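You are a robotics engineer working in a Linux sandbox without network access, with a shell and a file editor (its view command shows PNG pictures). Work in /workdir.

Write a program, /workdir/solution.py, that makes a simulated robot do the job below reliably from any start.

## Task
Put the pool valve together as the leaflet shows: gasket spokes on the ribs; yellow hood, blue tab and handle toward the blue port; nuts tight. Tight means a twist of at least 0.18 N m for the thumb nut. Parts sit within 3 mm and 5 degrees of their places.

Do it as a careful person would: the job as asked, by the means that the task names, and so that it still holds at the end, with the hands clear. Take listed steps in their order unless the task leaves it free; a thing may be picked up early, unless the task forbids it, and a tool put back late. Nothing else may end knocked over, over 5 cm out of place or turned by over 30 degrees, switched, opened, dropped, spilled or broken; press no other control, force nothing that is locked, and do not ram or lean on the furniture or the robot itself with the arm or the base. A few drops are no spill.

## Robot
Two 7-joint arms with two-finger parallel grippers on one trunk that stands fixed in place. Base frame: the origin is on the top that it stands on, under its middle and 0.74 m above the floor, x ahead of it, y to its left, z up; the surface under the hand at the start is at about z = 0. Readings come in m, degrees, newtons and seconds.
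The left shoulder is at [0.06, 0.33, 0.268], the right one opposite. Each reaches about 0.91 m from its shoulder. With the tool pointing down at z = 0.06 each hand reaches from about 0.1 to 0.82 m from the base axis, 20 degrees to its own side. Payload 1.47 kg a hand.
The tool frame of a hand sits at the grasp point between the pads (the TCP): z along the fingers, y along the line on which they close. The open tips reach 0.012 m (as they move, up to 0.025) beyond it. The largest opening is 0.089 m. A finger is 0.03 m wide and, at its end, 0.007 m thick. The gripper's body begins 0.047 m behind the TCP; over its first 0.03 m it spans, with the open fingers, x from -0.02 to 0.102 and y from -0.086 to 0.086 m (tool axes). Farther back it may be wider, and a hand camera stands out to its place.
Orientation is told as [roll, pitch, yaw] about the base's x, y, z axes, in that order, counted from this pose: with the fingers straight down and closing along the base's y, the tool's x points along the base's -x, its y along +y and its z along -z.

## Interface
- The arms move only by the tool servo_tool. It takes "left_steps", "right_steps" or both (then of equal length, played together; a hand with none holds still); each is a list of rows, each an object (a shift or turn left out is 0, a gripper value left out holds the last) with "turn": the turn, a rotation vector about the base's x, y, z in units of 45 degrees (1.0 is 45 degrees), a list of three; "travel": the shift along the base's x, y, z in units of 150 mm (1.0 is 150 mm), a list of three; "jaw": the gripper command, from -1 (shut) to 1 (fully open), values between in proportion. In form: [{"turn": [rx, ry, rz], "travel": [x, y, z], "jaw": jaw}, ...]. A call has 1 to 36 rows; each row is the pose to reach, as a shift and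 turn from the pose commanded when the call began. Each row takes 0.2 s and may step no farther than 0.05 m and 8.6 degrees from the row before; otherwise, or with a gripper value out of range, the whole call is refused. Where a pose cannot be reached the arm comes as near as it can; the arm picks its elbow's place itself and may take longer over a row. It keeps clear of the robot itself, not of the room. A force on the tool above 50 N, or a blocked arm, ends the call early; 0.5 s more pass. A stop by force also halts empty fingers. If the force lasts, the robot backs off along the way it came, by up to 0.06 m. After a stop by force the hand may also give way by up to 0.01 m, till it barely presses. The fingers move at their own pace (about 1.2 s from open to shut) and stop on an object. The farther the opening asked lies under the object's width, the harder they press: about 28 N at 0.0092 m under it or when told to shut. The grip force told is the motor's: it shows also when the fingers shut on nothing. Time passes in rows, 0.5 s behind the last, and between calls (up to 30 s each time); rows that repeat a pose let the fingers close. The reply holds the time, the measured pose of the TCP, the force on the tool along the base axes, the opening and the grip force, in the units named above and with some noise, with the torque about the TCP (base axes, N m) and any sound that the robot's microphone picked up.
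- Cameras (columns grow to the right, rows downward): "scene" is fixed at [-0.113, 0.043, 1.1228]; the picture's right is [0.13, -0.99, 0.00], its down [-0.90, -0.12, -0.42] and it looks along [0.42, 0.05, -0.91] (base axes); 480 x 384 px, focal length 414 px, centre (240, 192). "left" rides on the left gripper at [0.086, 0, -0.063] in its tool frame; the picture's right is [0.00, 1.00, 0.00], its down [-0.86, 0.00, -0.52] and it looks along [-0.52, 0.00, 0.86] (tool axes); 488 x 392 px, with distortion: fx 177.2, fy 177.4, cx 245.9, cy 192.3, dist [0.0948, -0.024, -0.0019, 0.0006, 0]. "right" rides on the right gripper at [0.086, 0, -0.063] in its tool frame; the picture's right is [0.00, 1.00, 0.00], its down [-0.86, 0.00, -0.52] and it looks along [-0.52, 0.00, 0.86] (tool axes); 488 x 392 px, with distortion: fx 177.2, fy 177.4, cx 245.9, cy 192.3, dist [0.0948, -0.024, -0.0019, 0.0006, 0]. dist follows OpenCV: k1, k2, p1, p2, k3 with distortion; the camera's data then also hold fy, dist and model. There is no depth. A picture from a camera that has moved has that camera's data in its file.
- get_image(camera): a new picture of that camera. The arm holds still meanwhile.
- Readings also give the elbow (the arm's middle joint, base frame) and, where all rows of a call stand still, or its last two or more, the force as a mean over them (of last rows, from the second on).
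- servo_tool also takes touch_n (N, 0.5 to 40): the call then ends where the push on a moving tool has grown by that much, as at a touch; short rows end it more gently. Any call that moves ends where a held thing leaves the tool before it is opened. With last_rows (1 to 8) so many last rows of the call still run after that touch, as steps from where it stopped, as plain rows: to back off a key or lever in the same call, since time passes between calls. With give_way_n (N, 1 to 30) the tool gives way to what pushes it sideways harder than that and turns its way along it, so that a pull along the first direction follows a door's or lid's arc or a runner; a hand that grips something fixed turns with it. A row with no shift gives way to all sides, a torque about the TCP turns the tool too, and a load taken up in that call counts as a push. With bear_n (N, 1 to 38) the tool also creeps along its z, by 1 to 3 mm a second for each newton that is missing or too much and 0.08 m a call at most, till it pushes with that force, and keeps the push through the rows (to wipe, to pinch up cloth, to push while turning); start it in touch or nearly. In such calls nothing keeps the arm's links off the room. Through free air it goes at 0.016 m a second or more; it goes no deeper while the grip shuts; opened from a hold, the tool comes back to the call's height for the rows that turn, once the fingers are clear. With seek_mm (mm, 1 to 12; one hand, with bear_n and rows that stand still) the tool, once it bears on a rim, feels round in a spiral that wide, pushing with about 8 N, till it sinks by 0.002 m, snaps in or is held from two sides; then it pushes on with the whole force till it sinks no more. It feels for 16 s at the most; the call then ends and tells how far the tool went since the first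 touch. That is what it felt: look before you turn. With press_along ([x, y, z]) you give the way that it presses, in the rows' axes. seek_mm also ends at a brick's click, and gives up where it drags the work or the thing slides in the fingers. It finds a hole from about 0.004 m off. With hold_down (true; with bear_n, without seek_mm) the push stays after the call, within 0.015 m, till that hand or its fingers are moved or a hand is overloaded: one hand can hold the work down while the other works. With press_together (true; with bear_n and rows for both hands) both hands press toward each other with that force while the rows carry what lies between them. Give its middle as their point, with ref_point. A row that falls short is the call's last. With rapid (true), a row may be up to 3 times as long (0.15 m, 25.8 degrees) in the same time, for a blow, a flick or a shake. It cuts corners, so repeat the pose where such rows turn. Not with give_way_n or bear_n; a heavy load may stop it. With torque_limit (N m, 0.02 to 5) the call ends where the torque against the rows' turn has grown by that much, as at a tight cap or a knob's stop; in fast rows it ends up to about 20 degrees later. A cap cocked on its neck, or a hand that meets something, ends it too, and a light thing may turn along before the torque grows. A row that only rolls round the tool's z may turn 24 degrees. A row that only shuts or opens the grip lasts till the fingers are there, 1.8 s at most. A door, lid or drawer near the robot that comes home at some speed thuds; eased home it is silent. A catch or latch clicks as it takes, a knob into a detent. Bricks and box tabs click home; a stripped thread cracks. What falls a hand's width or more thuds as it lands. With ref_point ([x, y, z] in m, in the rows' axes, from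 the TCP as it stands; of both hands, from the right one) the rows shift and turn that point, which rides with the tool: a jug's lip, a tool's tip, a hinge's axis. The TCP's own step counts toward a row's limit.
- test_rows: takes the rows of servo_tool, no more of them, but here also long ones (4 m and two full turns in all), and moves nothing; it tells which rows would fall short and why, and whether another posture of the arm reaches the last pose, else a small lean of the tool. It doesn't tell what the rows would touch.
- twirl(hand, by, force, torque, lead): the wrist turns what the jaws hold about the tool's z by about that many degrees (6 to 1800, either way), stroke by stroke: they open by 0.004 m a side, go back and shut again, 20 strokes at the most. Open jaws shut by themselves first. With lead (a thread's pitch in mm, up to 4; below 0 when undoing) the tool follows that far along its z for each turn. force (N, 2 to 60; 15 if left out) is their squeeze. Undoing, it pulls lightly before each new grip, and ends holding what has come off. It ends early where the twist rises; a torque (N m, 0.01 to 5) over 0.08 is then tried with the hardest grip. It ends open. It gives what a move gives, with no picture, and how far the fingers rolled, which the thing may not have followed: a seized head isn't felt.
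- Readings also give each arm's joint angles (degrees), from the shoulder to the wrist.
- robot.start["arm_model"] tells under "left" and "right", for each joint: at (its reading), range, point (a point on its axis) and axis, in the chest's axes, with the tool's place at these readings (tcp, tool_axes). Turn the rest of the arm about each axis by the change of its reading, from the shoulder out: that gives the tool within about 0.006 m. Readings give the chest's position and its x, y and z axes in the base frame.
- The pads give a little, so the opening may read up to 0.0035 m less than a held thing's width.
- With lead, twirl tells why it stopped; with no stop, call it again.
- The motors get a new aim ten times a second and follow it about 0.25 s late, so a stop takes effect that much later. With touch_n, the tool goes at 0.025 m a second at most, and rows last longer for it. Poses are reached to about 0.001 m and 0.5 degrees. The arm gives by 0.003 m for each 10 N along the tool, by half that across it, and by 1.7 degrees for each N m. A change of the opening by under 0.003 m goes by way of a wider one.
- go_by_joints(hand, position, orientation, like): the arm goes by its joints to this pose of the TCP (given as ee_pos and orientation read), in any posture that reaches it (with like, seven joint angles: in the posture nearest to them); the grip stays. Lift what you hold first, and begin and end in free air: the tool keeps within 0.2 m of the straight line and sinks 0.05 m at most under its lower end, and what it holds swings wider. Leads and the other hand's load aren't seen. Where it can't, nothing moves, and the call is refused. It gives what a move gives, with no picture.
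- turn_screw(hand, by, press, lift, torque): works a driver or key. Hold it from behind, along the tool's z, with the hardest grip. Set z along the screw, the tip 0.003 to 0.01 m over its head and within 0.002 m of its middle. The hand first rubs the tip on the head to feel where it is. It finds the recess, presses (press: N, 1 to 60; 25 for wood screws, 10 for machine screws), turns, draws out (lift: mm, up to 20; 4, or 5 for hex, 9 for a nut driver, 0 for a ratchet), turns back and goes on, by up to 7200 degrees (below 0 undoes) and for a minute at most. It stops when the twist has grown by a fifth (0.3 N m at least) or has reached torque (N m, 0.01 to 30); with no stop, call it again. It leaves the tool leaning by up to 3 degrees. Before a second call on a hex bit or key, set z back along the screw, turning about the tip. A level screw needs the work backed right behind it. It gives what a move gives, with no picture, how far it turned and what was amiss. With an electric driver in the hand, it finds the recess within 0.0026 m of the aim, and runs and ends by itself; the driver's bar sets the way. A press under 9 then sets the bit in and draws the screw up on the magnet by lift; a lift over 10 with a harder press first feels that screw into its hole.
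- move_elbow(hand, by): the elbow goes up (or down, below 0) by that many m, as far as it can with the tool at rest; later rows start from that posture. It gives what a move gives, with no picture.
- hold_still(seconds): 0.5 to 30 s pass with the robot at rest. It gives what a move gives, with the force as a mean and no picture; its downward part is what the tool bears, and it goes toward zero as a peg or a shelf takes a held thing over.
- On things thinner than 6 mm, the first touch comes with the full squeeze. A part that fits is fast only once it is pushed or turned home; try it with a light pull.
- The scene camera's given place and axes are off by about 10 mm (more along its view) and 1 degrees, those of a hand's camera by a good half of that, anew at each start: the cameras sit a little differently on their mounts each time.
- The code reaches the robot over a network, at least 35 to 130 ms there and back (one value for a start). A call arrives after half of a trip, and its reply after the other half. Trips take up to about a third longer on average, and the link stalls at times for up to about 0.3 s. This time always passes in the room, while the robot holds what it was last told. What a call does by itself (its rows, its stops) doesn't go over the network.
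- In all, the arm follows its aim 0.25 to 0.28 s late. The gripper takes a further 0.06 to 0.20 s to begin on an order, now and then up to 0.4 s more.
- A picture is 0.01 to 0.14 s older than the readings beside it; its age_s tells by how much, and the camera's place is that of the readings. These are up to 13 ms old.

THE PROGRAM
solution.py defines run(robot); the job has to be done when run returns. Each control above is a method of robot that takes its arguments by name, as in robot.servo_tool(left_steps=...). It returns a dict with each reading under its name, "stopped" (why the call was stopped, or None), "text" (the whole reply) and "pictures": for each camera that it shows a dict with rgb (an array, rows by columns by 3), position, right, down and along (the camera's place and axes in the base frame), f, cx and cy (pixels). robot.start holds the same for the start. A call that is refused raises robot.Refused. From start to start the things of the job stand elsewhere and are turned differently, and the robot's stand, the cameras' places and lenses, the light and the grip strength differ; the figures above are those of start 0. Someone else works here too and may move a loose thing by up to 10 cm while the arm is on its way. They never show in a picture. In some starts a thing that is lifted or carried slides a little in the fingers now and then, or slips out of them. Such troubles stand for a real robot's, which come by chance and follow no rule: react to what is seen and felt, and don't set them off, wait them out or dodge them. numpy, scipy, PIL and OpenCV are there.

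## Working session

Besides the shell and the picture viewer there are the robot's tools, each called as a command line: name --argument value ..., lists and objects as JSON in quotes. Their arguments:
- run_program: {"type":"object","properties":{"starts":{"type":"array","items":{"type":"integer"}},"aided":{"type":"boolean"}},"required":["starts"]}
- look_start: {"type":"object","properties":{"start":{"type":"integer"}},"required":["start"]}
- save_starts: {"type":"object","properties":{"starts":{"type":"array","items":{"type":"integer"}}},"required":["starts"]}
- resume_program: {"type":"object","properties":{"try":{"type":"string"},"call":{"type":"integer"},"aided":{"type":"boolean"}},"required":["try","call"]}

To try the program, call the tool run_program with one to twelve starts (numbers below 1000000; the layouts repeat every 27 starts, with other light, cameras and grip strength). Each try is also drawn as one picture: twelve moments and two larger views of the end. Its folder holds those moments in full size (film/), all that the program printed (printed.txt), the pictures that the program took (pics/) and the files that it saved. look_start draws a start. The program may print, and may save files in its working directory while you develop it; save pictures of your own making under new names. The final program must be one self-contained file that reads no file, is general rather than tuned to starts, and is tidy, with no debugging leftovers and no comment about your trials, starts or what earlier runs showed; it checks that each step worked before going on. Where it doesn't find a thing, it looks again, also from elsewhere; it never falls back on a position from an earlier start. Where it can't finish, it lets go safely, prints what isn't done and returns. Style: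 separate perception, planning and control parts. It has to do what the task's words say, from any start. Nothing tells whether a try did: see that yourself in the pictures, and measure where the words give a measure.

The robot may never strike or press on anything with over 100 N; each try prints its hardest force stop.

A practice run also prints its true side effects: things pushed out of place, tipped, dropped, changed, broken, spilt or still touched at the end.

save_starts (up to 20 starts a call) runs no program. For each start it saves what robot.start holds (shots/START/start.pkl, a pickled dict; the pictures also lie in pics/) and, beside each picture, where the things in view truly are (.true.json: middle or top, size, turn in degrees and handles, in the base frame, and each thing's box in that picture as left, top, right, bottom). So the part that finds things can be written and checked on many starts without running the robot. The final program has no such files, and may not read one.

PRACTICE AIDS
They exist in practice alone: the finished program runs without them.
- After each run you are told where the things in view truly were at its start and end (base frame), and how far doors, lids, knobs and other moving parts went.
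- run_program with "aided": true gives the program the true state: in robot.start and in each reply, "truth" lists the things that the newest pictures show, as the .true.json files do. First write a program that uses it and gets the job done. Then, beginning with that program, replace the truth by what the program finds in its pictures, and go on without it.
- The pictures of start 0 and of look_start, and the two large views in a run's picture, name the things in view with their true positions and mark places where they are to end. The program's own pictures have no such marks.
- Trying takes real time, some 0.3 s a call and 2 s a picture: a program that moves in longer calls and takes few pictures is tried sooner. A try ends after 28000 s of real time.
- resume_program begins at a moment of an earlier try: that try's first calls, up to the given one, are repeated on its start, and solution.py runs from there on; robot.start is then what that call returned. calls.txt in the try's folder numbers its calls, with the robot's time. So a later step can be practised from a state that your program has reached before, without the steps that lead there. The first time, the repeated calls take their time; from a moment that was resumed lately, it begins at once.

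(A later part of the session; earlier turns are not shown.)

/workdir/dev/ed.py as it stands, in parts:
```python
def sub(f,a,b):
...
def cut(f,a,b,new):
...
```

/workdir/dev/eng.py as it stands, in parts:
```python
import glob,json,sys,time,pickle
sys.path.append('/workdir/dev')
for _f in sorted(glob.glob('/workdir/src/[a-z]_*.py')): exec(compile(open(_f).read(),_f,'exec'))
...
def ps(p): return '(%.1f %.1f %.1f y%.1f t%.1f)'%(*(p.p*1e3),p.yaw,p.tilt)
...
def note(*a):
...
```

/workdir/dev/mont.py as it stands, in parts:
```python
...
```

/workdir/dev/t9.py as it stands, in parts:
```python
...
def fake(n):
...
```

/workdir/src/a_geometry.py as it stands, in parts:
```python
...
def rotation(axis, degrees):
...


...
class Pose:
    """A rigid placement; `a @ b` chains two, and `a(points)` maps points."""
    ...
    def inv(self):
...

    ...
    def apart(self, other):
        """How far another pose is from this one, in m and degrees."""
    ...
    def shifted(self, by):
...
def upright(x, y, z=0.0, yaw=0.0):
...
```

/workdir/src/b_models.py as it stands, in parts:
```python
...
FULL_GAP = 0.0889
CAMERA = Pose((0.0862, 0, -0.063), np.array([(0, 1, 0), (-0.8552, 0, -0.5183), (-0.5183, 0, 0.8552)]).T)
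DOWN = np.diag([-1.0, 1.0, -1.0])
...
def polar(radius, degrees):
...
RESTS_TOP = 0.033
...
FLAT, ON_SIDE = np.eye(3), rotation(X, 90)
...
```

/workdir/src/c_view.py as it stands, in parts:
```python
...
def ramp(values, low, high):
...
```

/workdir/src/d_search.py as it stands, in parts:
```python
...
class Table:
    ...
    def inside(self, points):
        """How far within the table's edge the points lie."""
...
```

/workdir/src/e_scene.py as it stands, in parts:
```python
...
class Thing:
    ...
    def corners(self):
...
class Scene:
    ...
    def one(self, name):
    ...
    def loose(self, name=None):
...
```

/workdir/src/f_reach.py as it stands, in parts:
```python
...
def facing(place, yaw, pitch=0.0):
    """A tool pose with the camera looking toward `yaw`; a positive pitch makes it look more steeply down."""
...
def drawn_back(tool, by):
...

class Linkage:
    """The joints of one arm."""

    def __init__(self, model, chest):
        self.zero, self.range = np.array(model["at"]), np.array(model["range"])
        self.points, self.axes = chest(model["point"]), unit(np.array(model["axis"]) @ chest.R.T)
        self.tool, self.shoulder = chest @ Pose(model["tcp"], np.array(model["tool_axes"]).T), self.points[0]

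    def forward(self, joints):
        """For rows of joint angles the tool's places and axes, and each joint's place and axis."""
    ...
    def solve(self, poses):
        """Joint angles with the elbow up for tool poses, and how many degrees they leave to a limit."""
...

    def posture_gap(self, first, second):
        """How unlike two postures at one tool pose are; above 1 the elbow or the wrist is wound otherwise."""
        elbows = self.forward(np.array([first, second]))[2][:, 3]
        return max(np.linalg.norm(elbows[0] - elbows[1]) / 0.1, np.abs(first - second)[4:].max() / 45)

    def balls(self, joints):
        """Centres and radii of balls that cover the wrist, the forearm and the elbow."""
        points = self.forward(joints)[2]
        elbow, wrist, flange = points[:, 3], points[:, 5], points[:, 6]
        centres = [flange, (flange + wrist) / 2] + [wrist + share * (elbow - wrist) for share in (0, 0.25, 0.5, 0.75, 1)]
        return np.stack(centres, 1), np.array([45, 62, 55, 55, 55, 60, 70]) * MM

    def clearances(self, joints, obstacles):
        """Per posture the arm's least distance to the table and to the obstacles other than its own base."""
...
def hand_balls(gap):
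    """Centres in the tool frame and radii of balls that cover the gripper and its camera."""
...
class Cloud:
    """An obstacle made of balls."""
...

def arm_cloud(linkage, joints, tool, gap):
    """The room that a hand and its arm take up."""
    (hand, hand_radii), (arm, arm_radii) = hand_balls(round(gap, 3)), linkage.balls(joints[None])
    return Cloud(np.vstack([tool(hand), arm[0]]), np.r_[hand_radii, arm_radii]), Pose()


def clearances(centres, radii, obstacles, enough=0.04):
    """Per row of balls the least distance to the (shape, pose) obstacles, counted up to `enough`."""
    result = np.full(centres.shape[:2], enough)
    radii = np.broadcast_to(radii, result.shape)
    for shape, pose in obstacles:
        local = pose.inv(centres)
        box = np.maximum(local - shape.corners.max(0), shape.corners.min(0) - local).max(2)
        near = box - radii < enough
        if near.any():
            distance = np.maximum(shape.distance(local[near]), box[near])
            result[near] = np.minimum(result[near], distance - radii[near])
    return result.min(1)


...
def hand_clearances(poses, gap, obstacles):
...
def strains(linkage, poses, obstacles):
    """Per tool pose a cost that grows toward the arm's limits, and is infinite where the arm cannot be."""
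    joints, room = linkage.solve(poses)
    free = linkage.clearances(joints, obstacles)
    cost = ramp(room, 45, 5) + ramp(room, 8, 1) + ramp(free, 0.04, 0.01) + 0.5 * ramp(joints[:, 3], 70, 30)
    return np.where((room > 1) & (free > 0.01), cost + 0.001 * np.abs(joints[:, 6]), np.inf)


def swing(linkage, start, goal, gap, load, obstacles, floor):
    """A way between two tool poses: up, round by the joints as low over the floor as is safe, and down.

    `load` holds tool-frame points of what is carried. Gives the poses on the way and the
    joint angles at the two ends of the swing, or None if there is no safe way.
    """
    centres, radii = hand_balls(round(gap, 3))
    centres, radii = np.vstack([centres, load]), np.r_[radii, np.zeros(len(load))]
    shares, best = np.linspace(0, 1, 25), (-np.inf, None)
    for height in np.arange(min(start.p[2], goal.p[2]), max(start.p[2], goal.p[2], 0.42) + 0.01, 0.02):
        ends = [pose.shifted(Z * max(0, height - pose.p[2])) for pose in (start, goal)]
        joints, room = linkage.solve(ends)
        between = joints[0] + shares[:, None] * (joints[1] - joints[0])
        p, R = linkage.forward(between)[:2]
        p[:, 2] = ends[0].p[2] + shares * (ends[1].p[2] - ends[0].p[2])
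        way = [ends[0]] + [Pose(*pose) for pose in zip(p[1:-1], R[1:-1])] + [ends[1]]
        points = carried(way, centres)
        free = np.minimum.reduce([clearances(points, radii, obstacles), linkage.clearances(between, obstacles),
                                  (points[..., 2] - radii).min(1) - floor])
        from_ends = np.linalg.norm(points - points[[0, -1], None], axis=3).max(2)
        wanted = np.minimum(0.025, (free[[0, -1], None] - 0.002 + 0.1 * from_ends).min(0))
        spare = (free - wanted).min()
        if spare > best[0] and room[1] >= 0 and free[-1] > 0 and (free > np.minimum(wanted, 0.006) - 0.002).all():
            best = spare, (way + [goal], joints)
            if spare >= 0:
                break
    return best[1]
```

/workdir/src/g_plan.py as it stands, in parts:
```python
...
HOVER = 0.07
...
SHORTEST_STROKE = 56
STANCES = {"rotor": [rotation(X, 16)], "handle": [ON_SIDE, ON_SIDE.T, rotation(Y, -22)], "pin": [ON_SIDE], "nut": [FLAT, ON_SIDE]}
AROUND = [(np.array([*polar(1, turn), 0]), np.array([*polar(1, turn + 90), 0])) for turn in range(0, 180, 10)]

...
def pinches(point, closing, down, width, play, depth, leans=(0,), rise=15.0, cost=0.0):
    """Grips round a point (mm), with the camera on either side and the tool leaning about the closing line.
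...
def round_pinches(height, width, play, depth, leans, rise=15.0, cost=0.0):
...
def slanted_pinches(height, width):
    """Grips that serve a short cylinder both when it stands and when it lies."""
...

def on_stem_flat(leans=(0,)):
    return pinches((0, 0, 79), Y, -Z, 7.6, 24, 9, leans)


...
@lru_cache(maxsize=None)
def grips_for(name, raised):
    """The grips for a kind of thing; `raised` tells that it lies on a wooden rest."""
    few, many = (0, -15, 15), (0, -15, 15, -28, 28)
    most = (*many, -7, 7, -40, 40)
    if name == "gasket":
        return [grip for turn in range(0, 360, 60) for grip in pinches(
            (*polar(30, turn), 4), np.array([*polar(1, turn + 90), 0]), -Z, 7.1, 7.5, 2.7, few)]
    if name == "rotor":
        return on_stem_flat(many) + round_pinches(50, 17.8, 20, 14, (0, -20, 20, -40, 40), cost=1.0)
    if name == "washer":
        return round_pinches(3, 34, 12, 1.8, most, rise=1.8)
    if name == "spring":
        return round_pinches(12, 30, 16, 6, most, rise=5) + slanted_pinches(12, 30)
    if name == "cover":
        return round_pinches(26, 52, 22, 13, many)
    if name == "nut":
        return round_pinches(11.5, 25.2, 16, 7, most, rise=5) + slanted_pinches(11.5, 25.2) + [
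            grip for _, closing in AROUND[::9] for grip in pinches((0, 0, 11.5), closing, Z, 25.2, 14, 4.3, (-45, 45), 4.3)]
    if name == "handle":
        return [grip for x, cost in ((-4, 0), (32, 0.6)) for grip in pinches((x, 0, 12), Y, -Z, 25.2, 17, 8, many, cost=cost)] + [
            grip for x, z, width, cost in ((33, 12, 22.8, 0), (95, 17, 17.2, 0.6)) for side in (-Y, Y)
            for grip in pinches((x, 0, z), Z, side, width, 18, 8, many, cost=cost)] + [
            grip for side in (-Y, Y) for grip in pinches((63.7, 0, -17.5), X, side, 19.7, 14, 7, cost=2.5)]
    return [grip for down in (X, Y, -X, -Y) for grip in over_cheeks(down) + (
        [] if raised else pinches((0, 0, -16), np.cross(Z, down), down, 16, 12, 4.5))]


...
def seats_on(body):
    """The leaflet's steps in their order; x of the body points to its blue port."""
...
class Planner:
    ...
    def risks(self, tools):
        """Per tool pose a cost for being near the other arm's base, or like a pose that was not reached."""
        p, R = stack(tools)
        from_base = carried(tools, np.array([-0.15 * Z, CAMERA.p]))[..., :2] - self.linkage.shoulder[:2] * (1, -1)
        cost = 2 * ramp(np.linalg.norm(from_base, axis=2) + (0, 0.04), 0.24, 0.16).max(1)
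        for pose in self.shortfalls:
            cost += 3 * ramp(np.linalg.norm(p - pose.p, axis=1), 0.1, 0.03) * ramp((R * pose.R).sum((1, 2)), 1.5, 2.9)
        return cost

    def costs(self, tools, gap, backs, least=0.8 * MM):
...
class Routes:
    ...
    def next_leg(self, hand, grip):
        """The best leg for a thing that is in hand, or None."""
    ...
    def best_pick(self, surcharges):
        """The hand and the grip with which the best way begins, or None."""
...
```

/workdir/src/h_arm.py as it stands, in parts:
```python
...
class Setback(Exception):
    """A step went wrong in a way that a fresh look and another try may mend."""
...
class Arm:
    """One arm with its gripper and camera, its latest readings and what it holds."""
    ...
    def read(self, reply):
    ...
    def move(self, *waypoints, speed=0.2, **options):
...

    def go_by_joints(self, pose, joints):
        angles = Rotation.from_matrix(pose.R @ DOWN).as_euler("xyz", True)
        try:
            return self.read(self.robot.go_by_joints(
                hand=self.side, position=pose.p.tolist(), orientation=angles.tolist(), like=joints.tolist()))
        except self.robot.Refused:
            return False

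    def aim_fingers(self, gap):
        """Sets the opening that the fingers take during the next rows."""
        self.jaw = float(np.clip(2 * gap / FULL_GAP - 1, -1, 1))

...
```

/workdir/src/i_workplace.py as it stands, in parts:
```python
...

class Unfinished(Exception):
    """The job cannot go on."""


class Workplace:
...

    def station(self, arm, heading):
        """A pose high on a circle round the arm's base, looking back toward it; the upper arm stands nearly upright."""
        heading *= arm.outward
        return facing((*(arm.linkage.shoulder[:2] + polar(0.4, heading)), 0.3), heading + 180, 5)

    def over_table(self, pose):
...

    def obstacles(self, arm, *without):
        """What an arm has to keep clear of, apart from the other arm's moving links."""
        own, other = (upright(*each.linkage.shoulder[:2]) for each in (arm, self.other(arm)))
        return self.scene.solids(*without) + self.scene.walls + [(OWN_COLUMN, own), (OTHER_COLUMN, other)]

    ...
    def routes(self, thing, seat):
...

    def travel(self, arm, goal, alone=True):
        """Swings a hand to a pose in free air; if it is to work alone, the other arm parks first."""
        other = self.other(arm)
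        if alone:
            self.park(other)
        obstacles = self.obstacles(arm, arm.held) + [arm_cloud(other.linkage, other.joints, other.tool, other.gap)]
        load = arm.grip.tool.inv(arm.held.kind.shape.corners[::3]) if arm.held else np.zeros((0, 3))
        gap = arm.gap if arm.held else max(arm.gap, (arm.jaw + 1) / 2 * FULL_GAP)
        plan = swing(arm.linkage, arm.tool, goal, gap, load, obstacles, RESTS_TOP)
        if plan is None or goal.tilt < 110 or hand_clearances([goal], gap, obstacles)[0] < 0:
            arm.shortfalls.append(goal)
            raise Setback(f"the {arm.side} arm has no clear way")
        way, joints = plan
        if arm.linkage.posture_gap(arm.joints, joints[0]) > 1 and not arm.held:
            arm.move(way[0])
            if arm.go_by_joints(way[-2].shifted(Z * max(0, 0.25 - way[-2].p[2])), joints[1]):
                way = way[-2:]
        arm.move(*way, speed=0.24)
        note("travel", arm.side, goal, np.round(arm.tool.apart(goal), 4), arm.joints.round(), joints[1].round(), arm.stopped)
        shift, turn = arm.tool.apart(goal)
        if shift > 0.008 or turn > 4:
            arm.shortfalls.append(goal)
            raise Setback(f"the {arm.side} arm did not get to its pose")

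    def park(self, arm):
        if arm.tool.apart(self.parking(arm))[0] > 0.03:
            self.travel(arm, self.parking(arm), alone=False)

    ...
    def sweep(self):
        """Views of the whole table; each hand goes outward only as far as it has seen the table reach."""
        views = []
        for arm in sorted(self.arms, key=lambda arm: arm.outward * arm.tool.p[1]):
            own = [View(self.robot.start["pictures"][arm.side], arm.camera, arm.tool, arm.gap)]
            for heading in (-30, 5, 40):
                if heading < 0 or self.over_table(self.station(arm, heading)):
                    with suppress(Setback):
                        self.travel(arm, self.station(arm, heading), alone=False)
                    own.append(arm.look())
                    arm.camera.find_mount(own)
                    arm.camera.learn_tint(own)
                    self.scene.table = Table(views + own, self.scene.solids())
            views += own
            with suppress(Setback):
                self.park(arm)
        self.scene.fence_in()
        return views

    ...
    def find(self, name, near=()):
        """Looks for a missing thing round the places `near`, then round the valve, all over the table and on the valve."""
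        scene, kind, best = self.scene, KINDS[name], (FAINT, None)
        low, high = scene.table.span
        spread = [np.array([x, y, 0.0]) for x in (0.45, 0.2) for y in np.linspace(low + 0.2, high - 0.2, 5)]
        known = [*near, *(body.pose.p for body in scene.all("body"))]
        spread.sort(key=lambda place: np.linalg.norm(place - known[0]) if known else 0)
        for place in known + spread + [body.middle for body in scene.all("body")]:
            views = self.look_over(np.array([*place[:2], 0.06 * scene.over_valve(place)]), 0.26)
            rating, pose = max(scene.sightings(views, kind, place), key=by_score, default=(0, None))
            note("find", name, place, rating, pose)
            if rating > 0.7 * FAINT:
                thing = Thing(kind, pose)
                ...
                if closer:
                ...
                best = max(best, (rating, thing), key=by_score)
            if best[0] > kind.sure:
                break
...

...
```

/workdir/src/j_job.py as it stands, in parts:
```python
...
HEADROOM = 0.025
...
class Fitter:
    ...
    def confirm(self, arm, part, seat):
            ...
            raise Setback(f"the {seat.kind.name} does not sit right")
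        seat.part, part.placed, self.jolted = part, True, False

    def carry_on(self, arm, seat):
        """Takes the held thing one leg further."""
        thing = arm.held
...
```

```bash
cd /workdir; cat dev/ed.py; cat > dev/e1.py <<'EOF'
import sys; sys.path.append('/workdir/dev')
from ed import *
f='src/f_reach.py'
cut(f,'def arm_cloud(','def clearances(centres','''def arm_cloud(linkage, joints, tool, gap):
    """The room that a hand and its arm take up, with the berth that the robot keeps round their larger parts."""
    (hand, hand_radii), (arm, arm_radii) = hand_balls(round(gap, 3)), linkage.balls(joints[None])
    shoulder = linkage.shoulder + np.outer((-0.085, 0.085), linkage.forward(joints[None])[3][0, 1])
    radii = np.r_[hand_radii, arm_radii, 0.05, 0.05]
    return Cloud(np.vstack([tool(hand), arm[0], shoulder]), radii + 0.02 * (radii > 0.02)), Pose()


''')
sub(f,'0.5 * ramp(joints[:, 3], 70, 30)','1.5 * ramp(joints[:, 3], 70, 25)')
sub(f,'''    shares, best = np.linspace(0, 1, 25), (-np.inf, None)
    for height in np.arange(min(start.p[2], goal.p[2]), max(start.p[2], goal.p[2], 0.42) + 0.01, 0.02):''',
'''    shares, best, least_at_ends = np.linspace(0, 1, 25), (-np.inf, None), None
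    for height in np.arange(min(start.p[2], goal.p[2]), max(start.p[2], goal.p[2], 0.42) + 0.01, 0.02):''')
sub(f,'''        from_ends = np''','''        least_at_ends = np.minimum(free[[0, -1]], 0.004) - 0.004 if least_at_ends is None else least_at_ends
        if (free[[0, -1]] < least_at_ends).any():
            break
        from_ends = np''')
sub(f,'np.minimum(0.025, (free','np.minimum(0.032, (free')

f='src/g_plan.py'
sub(f,'''def on_stem_flat(''','''def crosswise_pinches(height, width):
    """Grips from straight above on a short cylinder that lies; they only serve to move it elsewhere."""
    return [grip for out, closing in AROUND[::9] for side in (-1, 1)
            for grip in pinches((0, 0, height), closing, side * out, width, 12, 5, (0, -15, 15), cost=2.0)]


def on_stem_flat(''')
sub(f,'''round_pinches(12, 30, 16, 6, most, rise=5) + slanted_pinches(12, 30)''','''round_pinches(12, 30, 16, 6, most, rise=5) + slanted_pinches(12, 30) + crosswise_pinches(12, 30)''')
sub(f,'''slanted_pinches(11.5, 25.2) + [
''','''slanted_pinches(11.5, 25.2) + crosswise_pinches(11.5, 25.2) + [
''')
sub(f,'''STANCES = {"rotor": [rotation(X, 16)], "handle": [ON_SIDE, ON_SIDE.T, rotation(Y, -22)], "pin": [ON_SIDE], "nut": [FLAT, ON_SIDE]}''',
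'''STANCES = {"rotor": [rotation(X, 16)], "handle": [ON_SIDE, ON_SIDE.T, rotation(Y, -22)], "pin": [ON_SIDE],
           "nut": [FLAT, ON_SIDE], "spring": [FLAT, ON_SIDE]}''')
sub(f,'''like a pose that was not reached."""''','''like a pose that was not reached; twice rules it out."""''')
sub(f,'''        for pose in self.shortfalls:
            cost += 3 * ramp(np.linalg.norm(p - pose.p, axis=1), 0.1, 0.03) * ramp((R * pose.R).sum((1, 2)), 1.5, 2.9)
        return cost
''','''        failures = sum((ramp(np.linalg.norm(p - pose.p, axis=1), 0.1, 0.03) * ramp((R * pose.R).sum((1, 2)), 1.5, 2.9)
                        for pose in self.shortfalls), np.zeros(len(p)))
        return np.where(failures < 1.8, cost + 3 * failures, np.inf)
''')

f='src/i_workplace.py'
cut(f,'    def station(','    def obstacles(','''    def station(self, arm, heading, radius=0.4, height=0.3):
        """A pose on a circle round the arm's base, looking back toward it; the upper arm stands nearly upright."""
        heading *= arm.outward
        return facing((*(arm.linkage.shoulder[:2] + polar(radius, heading)), height), heading + 180, 5)

    def parking(self, arm):
        """A pose so high that the other arm can work underneath."""
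        return self.station(arm, 10, 0.34, 0.56)

''')
cut(f,'    def travel(','    def park(','''    def unwind(self, arm):
        """Brings an arm whose elbow or wrist has wound up back to the usual posture, above all things on the table."""
        arm.move(arm.tool.shifted(Z * max(0, ABOVE_ALL - arm.tool.p[2])))
        arm.go_by_joints(self.parking(arm))
        note("unwound", arm.side, arm.tool, arm.joints.round())

    def travel(self, arm, goal, alone=True):
        """Swings a hand to a pose in free air; if it is to work alone, the other arm parks first."""
        other = self.other(arm)
        if alone:
            self.park(other)
        if arm.linkage.wound_up(arm.joints, arm.tool):
            self.unwind(arm)
        obstacles = self.obstacles(arm, arm.held) + [arm_cloud(other.linkage, other.joints, other.tool, other.gap)]
        load = arm.grip.tool.inv(arm.held.kind.shape.corners) if arm.held else np.zeros((0, 3))
        gap = arm.gap if arm.held else max(arm.gap, (arm.jaw + 1) / 2 * FULL_GAP)
        way = swing(arm.linkage, arm.tool, goal, gap, load, obstacles, RESTS_TOP)
        if way is None or goal.tilt < 110 or hand_clearances([goal], gap, obstacles)[0] < 0:
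            arm.shortfalls.append(goal)
            raise Setback(f"the {arm.side} arm has no clear way")
        arm.move(*way, speed=0.24)
        note("travel", arm.side, goal, np.round(arm.tool.apart(goal), 4), arm.joints.round(), arm.linkage.solve([goal])[0][0].round(), arm.stopped)
        shift, turn = arm.tool.apart(goal)
        if shift > 0.008 or turn > 4:
            arm.shortfalls.append(goal)
            raise Setback(f"the {arm.side} arm did not get to its pose")

''')
sub(f,'''                if heading < 0 or self.over_table(self.station(arm, heading)):
                    with suppress(Setback):
                        self.travel(arm, self.station(arm, heading), alone=False)''','''                station = self.station(arm, heading)
                if heading < 0 or self.scene.table.inside(station(CAMERA.p)) > 0.12:
                    with suppress(Setback):
                        self.travel(arm, station, alone=False)''')
sub(f,'if best[0] > kind.sure:','if best[0] > 0.8 * kind.sure:')
sub(f,'''

class Unfinished(''','''
ABOVE_ALL = 0.36


class Unfinished(''')

f='src/f_reach.py'
cut(f,'    def posture_gap(','    def balls(','''    def wound_up(self, joints, tool):
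        """Whether the elbow or the wrist stands otherwise than `solve` has it for this tool pose."""
        usual = self.solve([tool])[0][0]
        elbows = self.forward(np.array([joints, usual]))[2][:, 3]
        return np.linalg.norm(elbows[0] - elbows[1]) > 0.1 or np.abs(joints - usual)[4:].max() > 45

''')
sub(f,'''Gives the poses on the way and the
    joint angles at the two ends of the swing, or None if there is no safe way.''','''Gives the poses on the way, or None if there is no safe one.''')
sub(f,'best = spare, (way + [goal], joints)','best = spare, way + [goal]')
f='src/h_arm.py'
cut(f,'    def go_by_joints(','    def aim_fingers(','''    def go_by_joints(self, pose):
        angles, joints = Rotation.from_matrix(pose.R @ DOWN).as_euler("xyz", True), self.linkage.solve([pose])[0][0]
        with suppress(self.robot.Refused):
            self.read(self.robot.go_by_joints(
                hand=self.side, position=pose.p.tolist(), orientation=angles.tolist(), like=joints.tolist()))

''')
f='src/j_job.py'
sub(f,'''        seat.part, part.placed, self.jolted = part, True, False
''','''        seat.part, part.placed, self.jolted = part, True, False
        for each in self.arms:
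            each.shortfalls.clear()
''')
EOF
python3 dev/e1.py; grep -c "go_by_joints" runs/02[3-6]*/calls.txt; head -30 runs/026_start58/notes.txt | cut -c1-200
```

```text
def sub(f,a,b):
    f='/workdir/'+f; s=open(f).read(); assert a in s,(f,a); open(f,'w').write(s.replace(a,b))
def cut(f,a,b,new):
    f='/workdir/'+f; s=open(f).read(); i=s.index(a); j=s.index(b,i) if b else len(s); open(f,'w').write(s[:i]+new+s[j:])
runs/023_start32/calls.txt:6
runs/023_start47/calls.txt:4
runs/024_start32/calls.txt:3
runs/025_start32/calls.txt:5
runs/026_start34/calls.txt:2
runs/026_start46/calls.txt:21
runs/026_start58/calls.txt:6
runs/026_start65/calls.txt:6
   4.6 travel right (406.5 -130.2 300.0 y30.0 t175.0) [0.0011 0.2702] [ 22. -20.   6. 126.   3.  68.  -2.] [ 30. -19.  -0. 126.  -0.  69.  -0.] None 
   5.7   picture 3 right 
   7.5 travel right (451.4 -247.0 300.0 y12.0 t175.0) [0.0007 0.2236] [ 14. -20.  -1. 126.  -0.  68.   0.] [ 12. -19.  -0. 126.  -0.  69.  -0.] None 
  14.3 travel left (406.5 129.8 300.0 y-30.0 t175.0) [0.0009 0.1681] [ 13. -20.  15. 125.   5.  69.  -5.] [ 30. -19.  -0. 126.   0.  69.   0.] None 
  15.4   picture 8 left 
  17.9 travel left (458.6 364.7 300.0 y5.0 t175.0) [0.0025 0.388 ] [ -4. -20.  -1. 126.  -0.  68.  -0.] [ -5. -19.  -0. 126.   0.  69.   0.] None 
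  19.0   picture 11 left 
  21.4 travel left (366.5 586.9 300.0 y40.0 t175.0) [0.0019 0.1681] [-20. -20. -17. 125.  -6.  69.   6.] [-40. -19.  -0. 126.   0.  69.   0.] None 
  22.5   picture 14 left 
  22.5 stock leaflet 0.58 (613.2 250.5 -6.7 y-86.5 t3.7) 
  22.5 stock body 0.67 (289.4 251.0 -4.6 y-90.6 t1.1) 
  29.0 travel right (283.2 262.5 164.7 y-66.5 t165.0) [0.0025 0.3945] [ 67.  49.  11.  54. -18.  89. 144.] [ 74.  49.  -1.  55.  -9.  88. 140.] None 
  30.1   picture 17 right 
  33.4 travel right (284.0 247.7 165.5 y23.5 t170.0) [0.0012 0.2753] [ 48.  30.  28.  92. -26.  56.  62.] [72. 27. -1. 93. -9. 53. 52.] None 
  34.5   picture 20 right 
  37.9 travel right (294.3 237.0 164.7 y113.5 t165.0) [0.0008 0.2383] [ 22.  35.  52.  98. -21.  49. -36.] [ 63.  24.   2.  99.  14.  48. -58.] None 
  39.0   picture 23 right 
  44.0 travel right (301.5 255.3 164.7 y-156.5 t165.0) [0.0012 0.1494] [  50.   52.   29.   54.  -11.   89. -132.] [  63.   49.    1.   55.    9.   88. -140.] None 
  45.1   picture 28 right 
  51.4 travel right (451.4 -247.0 300.0 y12.0 t175.0) [0.0007 0.3992] [ 17. -20.  -4. 126.  -2.  68.   2.] [ 12. -19.  -0. 126.  -0.  69.  -0.] None 
  54.3 travel left (294.8 237.2 164.7 y115.7 t165.0) [0.0024 0.4348] [-11. -37.  37. 154.  11.  69. 129.] [ 28. -29.   1. 154.  -9.  68. 149.] None 
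  55.4   picture 33 left 
  60.1 travel left (322.7 266.0 158.4 y25.7 t165.0) [0.0007 0.3603] [ 19. -24. -11. 151.   4.  66.  33.] [  8. -24.  -1. 151.   9.  66.  29.] None 
  61.2   picture 38 left 
  64.6 travel left (286.5 254.4 165.5 y-64.3 t170.0) [0.0012 0.3936] [ 33. -57. -22. 170. -13.  59. -39.] [ 13. -54.  -1. 170.   8.  58. -56.] None 
  65.7   picture 41 left 
  69.1 travel left (301.3 255.7 164.7 y-154.3 t165.0) [0.0006 0.3152] [  64.  -46.  -50.  153.  -23.   73. -118.] [  11.  -29.   -1.  154.    9.   68. -149.] None 
  70.2   picture 44 left 
  70.2 calibrated 0.5259 (290.0 250.0 0.0 y-89.8 t0.0) 
  70.2 stock cover 0.93 (180.3 -1.4 -1.4 y-62.9 t0.1) | err [-1.  -1.6 -2.2] true y-63 t0
```

```bash
cd /workdir/dev; cat > t61.py <<'EOF'
from eng import *
for run in sys.argv[1:]:
    L=load(run)
    class R: start=L[0][2]
    A={s:Arm(R,s) for s in ('left','right')}
    for i,(n,kw,r) in enumerate(L):
        if n=='go_by_joints':
            k=i-1
            while isinstance(L[k][2],str) or 'left_ee_pos' not in L[k][2]: k-=1
            a=A[kw['hand']]; a.read(L[k][2]); u=a.linkage.solve([a.tool])[0][0]; e=a.linkage.forward(np.array([a.joints,u]))[2][:,3]
            print(run,i,L[k][2]['clock'],a.side,ps(a.tool),a.joints.round(),u.round(),'elb %.2f'%np.linalg.norm(e[0]-e[1]),'REF' if isinstance(r,str) else '')
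EOF
OPENBLAS_NUM_THREADS=1 python3 t61.py 026_start34 026_start46 026_start58 026_start65 025_start32 023_start47
```

```text
026_start34 39 61.0 left (340.4 -95.5 163.1 y-102.1 t169.8) [-16.  24.  75. 121. -22.  47. -32.] [ 54.   7.   0. 121.  11.  45. -55.] elb 0.11 
026_start34 413 813.6 left (458.8 366.9 303.8 y4.9 t175.0) [ 60. -35. -51. 124. -28.  76.  24.] [ -5. -19.  -0. 125.   0.  69.  -0.] elb 0.15 
026_start46 11 13.7 right (409.8 -215.0 311.7 y179.9 t180.0) [  79.  -35.  -46.  123.  -24.   83. -138.] [  18.  -22.    0.  125.    0.   77. -162.] elb 0.14 
026_start46 69 121.5 right (289.5 119.2 193.9 y89.8 t178.5) [ -7.  29.  80. 112. -32.  64.  -4.] [ 63.   7.   0. 114.   1.  57. -27.] elb 0.13 
026_start46 332 620.9 right (352.1 -344.3 120.0 y-52.2 t135.3) [ 19. -67. -91. 181. -74.  24.  57.] [ -4. -43. -11. 181.  73.  23. -30.] elb 0.21 
026_start46 358 662.0 right (351.7 189.0 170.6 y-59.9 t138.1) [ 165.  -63. -100.  111.  -34.   39.  130.] [ 46.  20.   4. 109.  54.  49.  73.] elb 0.25 
026_start46 404 764.5 left (166.4 70.5 166.8 y34.9 t170.2) [ 38. -39.  35. 156.  13.  60.  95.] [ 73. -32.   1. 156. -10.  59. 114.] elb 0.11 
026_start46 412 777.0 left (308.7 156.8 225.2 y22.1 t170.2) [  6. -44.  30. 151.  14.  63.  46.] [ 40. -37.   1. 152.  -9.  62.  67.] elb 0.12 
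026_start46 420 790.7 left (169.4 70.0 130.3 y35.1 t169.9) [ 27. -39.  48. 159.  23.  54.  89.] [ 72. -27.   1. 160. -12.  51. 116.] elb 0.14 
026_start46 428 804.5 left (184.4 132.0 162.3 y47.1 t154.7) [ 26. -51.  50. 159.  14.  68. 101.] [ 74. -33.   3. 158. -20.  71. 133.] elb 0.19 
026_start46 436 820.2 left (167.8 67.5 164.4 y35.3 t170.3) [ 29. -42.  43. 155.  20.  61.  89.] [ 73. -31.   1. 156. -10.  58. 115.] elb 0.14 
026_start46 452 853.9 left (168.8 70.0 168.2 y34.8 t169.9) [  7. -64.  59. 153.  42.  76.  68.] [ 73. -31.   1. 156. -10.  60. 114.] elb 0.28 
026_start46 506 936.4 left (216.8 606.7 166.8 y2.7 t170.2) [ -4. -54. -58. 154. -42.  62. -27.] [-64. -29.  -1. 156.  11.  49. -69.] elb 0.23 
026_start46 524 966.1 left (317.9 156.6 225.6 y22.8 t170.0) [-12. -51.  44. 149.  28.  67.  34.] [ 38. -36.   1. 151.  -9.  61.  66.] elb 0.19 
026_start46 534 983.5 left (167.8 72.7 198.4 y35.0 t170.0) [ 28. -47.  41. 152.  20.  69.  86.] [ 73. -35.   1. 153. -10.  66. 113.] elb 0.16 
026_start46 551 1013.4 left (287.3 128.6 225.4 y-98.1 t169.7) [ 66. -43. -27. 152. -11.  62. -48.] [ 37. -38.  -1. 152.  10.  61. -67.] elb 0.10 
026_start46 568 1046.9 left (185.0 130.9 163.8 y47.4 t155.1) [ 43. -40.  33. 159.  -2.  67. 116.] [ 74. -34.   3. 158. -20.  71. 133.] elb 0.10 
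026_start46 576 1063.6 left (165.0 67.4 172.5 y34.4 t170.4) [ 29. -44.  44. 155.  21.  63.  87.] [ 73. -32.   1. 156. -10.  60. 114.] elb 0.15 
026_start46 592 1096.7 left (165.8 68.1 166.1 y35.0 t170.1) [  8. -63.  59. 153.  42.  75.  69.] [ 73. -31.   1. 156. -10.  59. 115.] elb 0.27 
026_start46 616 1130.9 right (270.2 -334.6 149.9 y-20.8 t170.1) [-37. -48.  32. 162.  25.  74.  -6.] [ -4. -42.  -0. 164.   3.  67.  15.] elb 0.13 
026_start46 639 1166.0 left (221.0 605.7 164.1 y2.9 t170.1) [ -4. -53. -58. 154. -42.  60. -27.] [-63. -29.  -1. 157.  11.  48. -68.] elb 0.22 
026_start46 657 1195.4 left (317.5 159.1 227.0 y22.7 t170.1) [-12. -52.  43. 150.  28.  67.  33.] [ 38. -37.   1. 151.  -9.  61.  66.] elb 0.19 
026_start46 667 1212.4 left (166.5 72.5 200.4 y35.2 t170.2) [ 28. -46.  41. 152.  20.  69.  86.] [ 73. -35.   1. 152.  -9.  66. 113.] elb 0.16 
026_start58 25 40.0 right (294.8 237.5 164.7 y113.5 t165.2) [ 22.  35.  52.  98. -21.  49. -36.] [ 63.  24.   2.  99.  14.  48. -58.] elb 0.10 
026_start58 35 56.3 left (294.5 239.4 165.6 y115.8 t164.8) [-11. -37.  37. 154.  11.  69. 129.] [ 28. -30.   1. 154.  -9.  68. 149.] elb 0.12 
026_start58 46 82.8 left (301.7 257.1 246.3 y-154.0 t165.1) [  64.  -49.  -42.  142.  -17.   86. -116.] [  10.  -34.   -1.  143.    8.   83. -146.] elb 0.19 
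026_start58 70 123.3 left (315.3 234.2 196.4 y-29.9 t179.6) [-10. -44.  27. 155.  20.  66. -28.] [ 21. -39.   0. 156.  -0.  63.  -9.] elb 0.11 
026_start58 99 166.0 left (290.2 249.1 194.9 y90.1 t179.9) [-31. -62.  41. 157.  36.  80.  74.] [ 19. -47.   0. 160.  -0.  67. 110.] elb 0.22 
026_start58 202 335.2 left (342.7 196.0 169.1 y-24.7 t179.5) [-15. -35.  39. 152.  25.  58. -20.] [ 25. -28.   0. 153.  -0.  54.   1.] elb 0.11 
026_start65 19 29.3 right (295.2 -235.5 172.4 y-115.5 t164.6) [-35. -56.  57. 151.  31.  79. 109.] [ 28. -29.   1. 152.  -9.  70. 149.] elb 0.24 
026_start65 30 42.9 right (300.6 -255.5 172.9 y154.4 t164.9) [  54.  -40.  -41.  153.  -15.   71. -126.] [  11.  -30.   -1.  153.    9.   70. -148.] elb 0.14 
026_start65 42 61.1 left (290.3 -244.7 174.1 y-113.5 t169.8) [ 22.  40.  57.  92. -30.  59. -29.] [ 65.  26.   1.  93.   9.  54. -52.] elb 0.12 
026_start65 308 601.7 right (342.9 -197.3 190.7 y-96.0 t179.8) [-16. -37.  38. 149.  24.  63. 100.] [ 25. -29.   0. 151.  -0.  58. 121.] elb 0.12 
026_start65 352 674.5 right (240.6 -302.9 170.5 y10.1 t173.1) [-14. -59.  22. 166.  17.  78. -18.] [  9. -55.   0. 167.  -0.  75.  -1.] elb 0.11 
026_start65 382 751.9 right (236.9 -303.1 311.0 y-138.2 t179.7) [-27. -66.  18. 146.  16.  99. 121.] [  9. -61.   0. 147.  -0.  94. 147.] elb 0.17 
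025_start32 76 617.4 right (80.9 -184.1 153.7 y138.5 t152.4) [ 44. -44.  35. 160.  17.  88. -76.] [ 81. -37.  -0. 161.   1.  84. -55.] elb 0.13 
025_start32 262 960.2 left (239.3 204.3 198.2 y90.3 t179.6) [ 10. -58.  21. 162.  18.  74. 107.] [ 35. -54.  -0. 163.   0.  71. 125.] elb 0.11 
023_start47 27 41.9 right (328.5 196.9 171.6 y-162.9 t179.7) [  19.   41.   60.   90.  -38.   71. -112.] [  63.   26.   -0.   92.   -0.   62. -134.] elb 0.12 
023_start47 68 123.3 left (235.8 391.3 192.8 y-43.6 t168.1) [ 20. -56. -29. 159. -23.  87. -34.] [-15. -49.   1. 160.  -3.  80. -57.] elb 0.15 
023_start47 89 154.6 left (339.8 211.8 195.3 y90.1 t150.8) [-31. -40.  30. 155.  50.  74.  62.] [  8. -35.  -4. 158.  32.  58.  78.] elb 0.12 
023_start47 402 872.6 left (365.7 588.1 299.9 y40.2 t175.3) [ 22. -33. -50. 124. -27.  75.  23.] [-40. -19.  -0. 125.  -0.  69.   0.] elb 0.14 
```

```bash
cd /workdir; cat > dev/e2.py <<'EOF'
import sys; sys.path.append('/workdir/dev')
from ed import *
f='src/f_reach.py'
cut(f,'    def wound_up(','    def balls(','''    def winding(self, joints, tool):
        """How unlike the usual posture for a tool pose these joints are; above 1 the elbow or the wrist has wound up."""
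        usual = self.solve([tool])[0][0]
        elbows = self.forward(np.array([joints, usual]))[2][:, 3]
        return max(np.linalg.norm(elbows[0] - elbows[1]) / 0.1, np.abs(joints - usual)[4:].max() / 45)

''')
sub(f,'''class Linkage:''','''def raised(pose, height):
    """The pose, taken straight up to a height if it is lower."""
    return pose.shifted(Z * max(0.0, height - pose.p[2]))


class Linkage:''')
sub(f,'[pose.shifted(Z * max(0, height - pose.p[2])) for pose in (start, goal)]','[raised(start, height), raised(goal, height)]')
f='src/g_plan.py'
sub(f,'def grips_for(name, raised):','def grips_for(name, on_rest):')
sub(f,'`raised` tells','`on_rest` tells')
sub(f,'[] if raised else','[] if on_rest else')
f='src/i_workplace.py'
cut(f,'    def unwind(','    def travel(','')
sub(f,'''        if arm.linkage.wound_up(arm.joints, arm.tool):
            self.unwind(arm)
''','')
sub(f,'''        arm.move(*way, speed=0.24)
''','''        if arm.linkage.winding(arm.joints, arm.tool) > (2 if arm.held else 1):
            height = 0.3 if arm.held else 0.25
            if arm.move(raised(way[0], height)) and arm.go_by_joints(raised(way[-2], height)):
                way = way[-2:]
        arm.move(*way, speed=0.24)
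''')
sub(f,'''
ABOVE_ALL = 0.36
''','')
f='src/h_arm.py'
cut(f,'    def go_by_joints(','    def aim_fingers(','''    def go_by_joints(self, pose):
        """Goes to a pose in the usual posture; False if the robot cannot."""
        angles, joints = Rotation.from_matrix(pose.R @ DOWN).as_euler("xyz", True), self.linkage.solve([pose])[0][0]
        try:
            return self.read(self.robot.go_by_joints(
                hand=self.side, position=pose.p.tolist(), orientation=angles.tolist(), like=joints.tolist()))
        except self.robot.Refused:
            return False

''')
EOF
python3 dev/e2.py; head -14 src/i_workplace.py; cd dev; (OPENBLAS_NUM_THREADS=1 python3 t9.py 0 1 2 3 4 5 6 7 8 9 10 11 12 13 > /tmp/a.txt 2>&1 & OPENBLAS_NUM_THREADS=1 python3 t9.py 14 15 16 17 18 19 20 21 22 23 24 25 26 > /tmp/b.txt 2>&1; wait); cat /tmp/a.txt /tmp/b.txt
```

```text
# ======================================================================================
# Control: both arms, and looking about
# ======================================================================================


class Unfinished(Exception):
    """The job cannot go on."""


class Workplace:
    """Moves the arms among the things, and keeps the scene up to date."""

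    def __init__(self, robot):
0 gas:r0/1.0 rot:l9/0.4 was:r7/0.7 spr:l0/0.4 cov:l0/0.3 nut:r0/0.0 nut:l7/0.6 nut:r0/0.0 nut:r0/0.0 han:lH0/3.4(3s) pin:r18/1.4
1 gas:l0/1.0 rot:r8/0.4 was:l0/0.7 spr:l0/0.0 cov:l0/0.0 nut:l15/0.4 nut:r0/0.0 nut:r0/0.0 nut:r0/0.3 han:rH0/4.1(2s) pin:r18/1.5
2 gas:r0/1.0 rot:l16/0.1 was:l0/0.8 spr:r0/0.2 cov:l0/0.1 nut:r7/0.2 nut:r0/0.0 nut:r15/0.4 nut:r7/0.4 han:r0/0.2 pin:r18/1.5
3 gas:l0/1.0 rot:r16/0.4 was:l0/0.7 spr:l0/0.0 cov:l0/0.0 nut:r7/0.2 nut:r0/0.3 nut:r0/0.0 nut:r0/0.6 han:l0/0.2 pin:r18/1.9
4 gas:l0/1.8 rot:l2/0.8 was:l0/1.6(2s) spr:l28/0.9 cov:r0/0.0 nut:l0/0.5 nut:l7/1.1(3s) nut:l28/0.7 nut:l0/0.9 han:lH0/3.2(3s) pin:l18/2.7
5 gas:l0/1.9 rot:l18/0.9 was:l7/1.5(2s) spr:l0/1.0(2s) cov:r0/0.4 nut:l28/0.7 nut:r28/1.1 nut:r0/0.0 nut:r15/0.4 han:rH0/4.2 pin:r18/2.9
6 gas:r0/1.0 rot:l16/0.3 was:l0/1.0 spr:l0/0.4 cov:l0/0.4 nut:r0/0.0 nut:l7/0.6 nut:l0/0.2 nut:r15/0.4 han:rH0/3.5 pin:r18/1.4
7 gas:l0/1.0 rot:l16/0.0 was:r15/1.0 spr:l0/0.0 cov:l15/0.4 nut:r0/0.2 nut:r0/0.3 nut:r7/0.2 nut:r0/0.6 han:rH0/3.6(3s) pin:r18/1.9
8 gas:r0/1.0 rot:l16/0.3 was:r7/0.7 spr:r0/0.0 cov:l0/0.3 nut:l7/0.2 nut:r0/0.0 nut:l15/0.4 nut:r0/0.0 han:lH0/3.2(3s) pin:r18/1.4
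9 gas:l0/1.4 rot:l18/0.5 was:r0/0.7 spr:r0/0.0 cov:l0/0.6 nut:l15/0.4 nut:r0/0.0 nut:r0/0.0 nut:r7/0.2 han:r0/0.2 pin:r18/1.4
10 gas:l0/1.0 rot:l17/0.0 was:l0/0.7 spr:r7/0.3 cov:l0/0.2 nut:r0/0.3 nut:r0/0.2 nut:r15/0.4 nut:r0/0.6 han:rH0/3.6 pin:r18/1.8
11 gas:l0/1.0 rot:l16/0.0 was:l0/0.7 spr:l0/0.0 cov:r15/0.9 nut:r0/0.6 nut:r28/1.0 nut:r0/0.5 nut:r7/1.1(3s) han:r7/1.3 pin:r18/2.7
12 gas:r0/1.0 rot:l16/0.4 was:r28/1.0 spr:r28/0.7 cov:l0/0.4 nut:l15/0.4 nut:r0/0.0 nut:l15/0.4 nut:r7/0.2 han:rH0/3.8 pin:r18/1.4
13 gas:l15/1.9 rot:l16/0.5 was:r0/0.7 spr:l0/0.6 cov:l0/0.6 nut:r0/0.0 nut:l7/0.8 nut:l0/0.4 nut:r0/0.0 han:lH0/3.5(2s) pin:r18/2.1
14 gas:l0/1.4 rot:l16/0.5 was:r7/0.7 spr:l0/0.6 cov:r0/0.1 nut:r0/0.0 nut:l15/0.9 nut:l0/0.4 nut:r28/0.7 han:lH0/3.4(4s) pin:r18/2.1
15 gas:l0/1.2 rot:l16/0.4 was:r7/0.7(2s) spr:l0/0.4 cov:l0/0.3 nut:l0/0.0 nut:r0/0.0 nut:r28/0.7 nut:r0/0.0 han:rH0/3.5(3s) pin:r18/1.4
16 gas:l0/1.2 rot:l16/0.3 was:r0/0.7 spr:l0/0.4 cov:l0/0.4 nut:r15/0.4 nut:l15/0.6 nut:r0/0.0 nut:r7/0.2 han:r0/0.2 pin:r18/1.4
17 gas:l0/1.4 rot:l16/0.6 was:l0/1.3(2s) spr:r0/0.0 cov:l0/0.6 nut:l0/0.2 nut:r15/0.4 nut:r0/0.2 nut:r28/0.7 han:lH0/3.6 pin:r18/2.1
18 gas:l0/1.2+rider rot:l1/0.5 was:r0/0.7(2s) spr:r7/0.2 cov:l15/0.4 nut:r0/0.0 nut:l0/0.6 nut:l0/0.2 nut:r0/0.0 han:l0/0.4 pin:r18/1.4
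19 gas:r0/1.0 rot:l1/0.7 was:r0/0.7 spr:l7/0.6 cov:l0/0.7 nut:r0/0.0 nut:l0/0.9 nut:l0/0.5 nut:r0/0.0 han:lH0/3.4(2s) pin:r18/1.5
20 gas:l0/1.4 rot:l16/0.6 was:l40/1.4 spr:l0/0.6 cov:r0/0.2 nut:l0/0.2 nut:l0/0.8(2s) nut:r0/0.2 nut:? han:rH0/3.7(3s) pin:r18/2.1
21 gas:r0/1.0 rot:l16/0.7 was:r7/0.7 spr:l0/0.7 cov:r0/0.3 nut:r7/0.2 nut:l7/0.9 nut:r0/0.0 nut:l15/0.6 han:rH0/3.8(4s) pin:r18/1.5
22 gas:r0/1.0 rot:l21/0.4 was:r7/0.7 spr:l0/0.4 cov:l0/0.4 nut:l0/0.0 nut:l15/0.6 nut:r0/0.0 nut:l0/0.3 han:lH0/3.2 pin:r18/1.4
23 gas:l0/1.0 rot:l16/0.0 was:? spr:r0/0.0 cov:l0/0.1 nut:r0/0.0 nut:r0/0.0 nut:r0/0.0 nut:r0/0.3 han:rH15/3.9(3s) pin:r18/1.5
24 gas:r0/1.0 rot:l16/0.3 was:l0/1.0(2s) spr:l0/0.4 cov:l0/0.3 nut:l0/0.0 nut:l15/0.6 nut:r0/0.0 nut:r0/0.0 han:r0/0.2 pin:r18/1.4
25 gas:l0/1.0 rot:l16/0.0 was:r7/0.7 spr:l0/0.0 cov:l0/0.0 nut:r28/0.7 nut:r15/0.4 nut:r0/0.0 nut:r0/0.3 han:r0/0.2 pin:r18/1.5
26 gas:r0/1.0 rot:l16/0.3 was:l0/1.0(2s) spr:l0/0.4 cov:l0/0.4 nut:r0/0.0 nut:l0/0.6 nut:r0/0.0 nut:l15/0.4 han:lH0/3.4(2s) pin:r18/1.4
```

```bash
cd /workdir/dev; cat > t62.py <<'EOF'
from t9 import *
def put(a,tool,gap=FULL_GAP): a.tool=tool; a.joints=a.linkage.solve([tool])[0][0]; a.gap=gap
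def go(F,a,goal,gap,held=None,grip=None):
    W=F.place; o=W.other(a)
    obs=W.obstacles(a,held)+[arm_cloud(o.linkage,o.joints,o.tool,o.gap)]
    load=grip.tool.inv(held.kind.shape.corners) if held else np.zeros((0,3))
    t=time.time(); way=swing(a.linkage,a.tool,goal,gap,load,obs,RESTS_TOP); c=hand_clearances([goal],gap,obs)[0]
    put(a,goal,gap)
    return ('NOWAY' if way is None else '%.0f'%(way[len(way)//2].p[2]*100))+('!%.0f'%(c*1e3) if c<0.008 else '')+('(%.1fs)'%(time.time()-t) if time.time()-t>1.5 else '')
for n in [int(a) for a in sys.argv[1:]]:
    F=fake(n); sc=F.scene; W=F.place; out=[]
    for a in F.arms: put(a,W.parking(a))
    for seat in seats_on(sc.one('body').pose):
        L=sc.loose(seat.kind.name)
        if not L: continue
        th=min(L,key=lambda t:np.linalg.norm(t.middle-seat.pose.p))
        r=W.routes(th,seat); a,g=r.best_pick({a:0 for a in F.arms}); s=[]
        o=W.other(a)
        if o.tool.apart(W.parking(o))[0]>0.03: s.append('P'+go(F,o,W.parking(o),FULL_GAP))
        s.append(go(F,a,drawn_back(th.pose@g.tool,HOVER),FULL_GAP))
        put(a,(th.pose@g.tool).shifted(Z*(RESTS_TOP+HEADROOM-th.corners[:,2].min())),g.width)
        leg=r.next_leg(a,g)
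        if leg.taken:
            s.append('H'+go(F,a,leg.goal@g.tool,g.width,th,g)); th.pose=leg.goal
            s.append(go(F,o,drawn_back(th.pose@leg.taken.tool,HOVER),FULL_GAP))
            put(o,th.pose@leg.taken.tool,leg.taken.width); put(a,drawn_back(a.tool,HOVER),g.opening)
            s.append('P'+go(F,a,W.parking(a),g.opening)); a,g=o,leg.taken; leg=r.next_leg(a,g)
        s.append(go(F,a,leg.goal.shifted(seat.back+HEADROOM*Z)@g.tool,g.width,th,g))
        th.pose=seat.pose; th.placed=True; put(a,raised(leg.goal@g.tool,0.17 if seat.kind.name=='nut' else 0.195))
        out.append(seat.kind.name[:3]+':'+','.join(s))
    print(n,' '.join(out),flush=True)
EOF
(OPENBLAS_NUM_THREADS=1 python3 t62.py 0 1 2 3 4 5 6 7 8 9 10 11 12 13 > /tmp/a.txt 2>&1 & OPENBLAS_NUM_THREADS=1 python3 t62.py 14 15 16 17 18 19 20 21 22 23 24 25 26 > /tmp/b.txt 2>&1; wait); cat /tmp/a.txt /tmp/b.txt
```

```text
0 gas:32,16 rot:P39,35,27 was:P39,33,23 spr:P39,31,23 cov:21,23 nut:P39,31,14 nut:P38,31,23 nut:P38,31,19 nut:18,17 han:P38,31,H15,36,P42,23 pin:21,23
1 gas:31,16 rot:P39,36,27 was:P39,31,21 spr:20,23 cov:21,23 nut:20,19 nut:P38,31,23 nut:20,17 nut:18,17 han:20,H17,36,P40,23 pin:P39,31,23
2 gas:32,16 rot:P39,35,27 was:22,22 spr:P39,31,23 cov:P39,33,23 nut:P39,31,16 nut:13,23 nut:20,19 nut:13,17 han:21,22 pin:21,23
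3 gas:31,16 rot:P39,35,27 was:P39,31,22 spr:20!7,23 cov:21,23 nut:P39,31,23 nut:13,23 nut:20,17 nut:26,19 han:P38,33,22 pin:P39,31,29
4 gas:31,26 rot:19,25 was:20,22 spr:20,22 cov:P39,31,23 nut:P39,31,17 nut:13,23 nut:22,19 nut:13,15 han:20,H19,38,P40,27 pin:P39,31,23
5 gas:31,16 rot:18,27 was:20,23 spr:20,23 cov:P39,31,23 nut:P39,31,19 nut:P38,31,NOWAY nut:22,14 nut:20,14 han:20,H21,38,P40,23 pin:P39,31,NOWAY
6 gas:31,16 rot:P39,35,27 was:20,22 spr:20,21 cov:21,23 nut:P39,31,16 nut:P38,31,23 nut:20,19 nut:P38,31,17 han:20,H21,36,P39,23 pin:P39,31,23
7 gas:31,16 rot:18,27 was:P39,31,23 spr:P39,31,23 cov:21,26 nut:P39,31,17 nut:13,23 nut:20,19 nut:13,19 han:20,H13,36,P42,23 pin:P39,31,23
8 gas:33,16 rot:P39,35,27 was:P39,31,23 spr:18,23 cov:P39,31,23 nut:19,17 nut:P38,34,17 nut:P38,31,23 nut:P38,31,19 han:P38,34,H13,36,P42,23 pin:21,23
9 gas:31,16 rot:18,27 was:P39,31,22 spr:20,23 cov:P39,31,23 nut:20,19 nut:P38,32,21 nut:20,19 nut:18,15 han:16,22 pin:21,23
10 gas:31,16 rot:18,25 was:20,22 spr:P39,32,23 cov:P39,31,23 nut:P39,31,16 nut:13,23 nut:20,19 nut:14,19 han:20,H13,39,P40,23 pin:P39,31,23
11 gas:31,16 rot:18,27 was:20,22 spr:18,23 cov:P39,31,24 nut:20,16 nut:20,21 nut:22,17 nut:15,16 han:20,23 pin:21,23
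12 gas:31,16 rot:P39,35,27 was:P39,31,23 spr:22,23 cov:P39,31,23 nut:20,17 nut:P38,31,23 nut:P38,31,19 nut:P38,31,17 han:20,H12,39,P40,23 pin:P39,31,23
13 gas:31,17 rot:18,27 was:P39,31,22 spr:P39,31,23 cov:21,23 nut:P39,31,13 nut:P38,31,23 nut:20,19 nut:P38,42,17 han:P38,31,H12,36,P41,23 pin:23,23
14 gas:32,16 rot:18,27 was:P39,34!-0,23 spr:P39,31,23 cov:P39,31,23 nut:20,16 nut:P38,31,23 nut:20,19 nut:P38,31,19 han:P38,31,H14,36,P40,23 pin:21,23
15 gas:31,16 rot:18,27 was:P39,31,23 spr:P39,31,23 cov:19,23 nut:20,17 nut:P38,31,19 nut:20,19 nut:22,15 han:18,H12,38,P40,23 pin:P39,31,23
16 gas:31,16 rot:18,27 was:P39,31,22 spr:P39,31,23 cov:21,23 nut:P39,31,23 nut:P38,31,23 nut:P38,31,19 nut:18,17 han:19,22 pin:21,23
17 gas:31,16 rot:18,27 was:20,22 spr:P39,31,23 cov:P39,31,23 nut:20,17 nut:P38,32!5,17 nut:20,17 nut:22,19 han:P38,31,H17,36,P39,23 pin:29,23
18 gas:31,16 rot:17,22 was:P39,32,22 spr:20,23 cov:P39,31,24 nut:P39,31,17 nut:P38,31,21 nut:20,19 nut:P38,31,19 han:P38,33,22 pin:P39,31,23
19 gas:31,16 rot:P39,36,27 was:P39,31,22 spr:P39,33,23 cov:21,23 nut:P39,33,21 nut:P38,31,23 nut:20,19 nut:P38,31,17 han:P38,33,H12,36,P41,23 pin:21,23
20 gas:31,16 rot:18,27 was:20,23 spr:22,23 cov:P39,31,23 nut:P39,31,17 nut:14,23 nut:P38,31,19 han:30,H13,36,P40,23 pin:P39,31,23
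21 gas:32,16 rot:P39,35,27 was:P39,33,27 spr:P39,31,23 cov:P39,31,23 nut:20,17 nut:P38,31,23 nut:P38,31,19 nut:P38,31,16 han:P38,31,H12,38,P40,23 pin:P39,31,23
22 gas:31,16 rot:P39,35,27 was:P39,31,23 spr:P39,31,23 cov:21,23 nut:20,17 nut:15,23 nut:P38,31,19 nut:P38,31,15 han:18,H12,36,P42,23 pin:21,23
23 gas:31,16 rot:18,27 spr:P39,31,23 cov:P39,31,23 nut:P39,31,16 nut:16,23 nut:20,19 nut:20,17 han:14,H23,36,P40,23 pin:P39,31,23
24 gas:33,16 rot:P39,35,27 was:20,22 spr:20,23 cov:21,23 nut:20,17 nut:14,23 nut:P38,31,19 nut:20,17 han:19,22 pin:21,23
25 gas:31,16 rot:18,25 was:P39,31,23 spr:P39,31,23 cov:21,23 nut:P39,31,14 nut:13,23 nut:28,27 nut:18,17 han:19,22 pin:21,23
26 gas:32,16 rot:P39,35,27 was:20,22 spr:20,23 cov:21,23 nut:P39,31,16 nut:P38,31,23 nut:P38,31,17 nut:P38,31,16 han:20,H19,36,P42,23 pin:21,23
```

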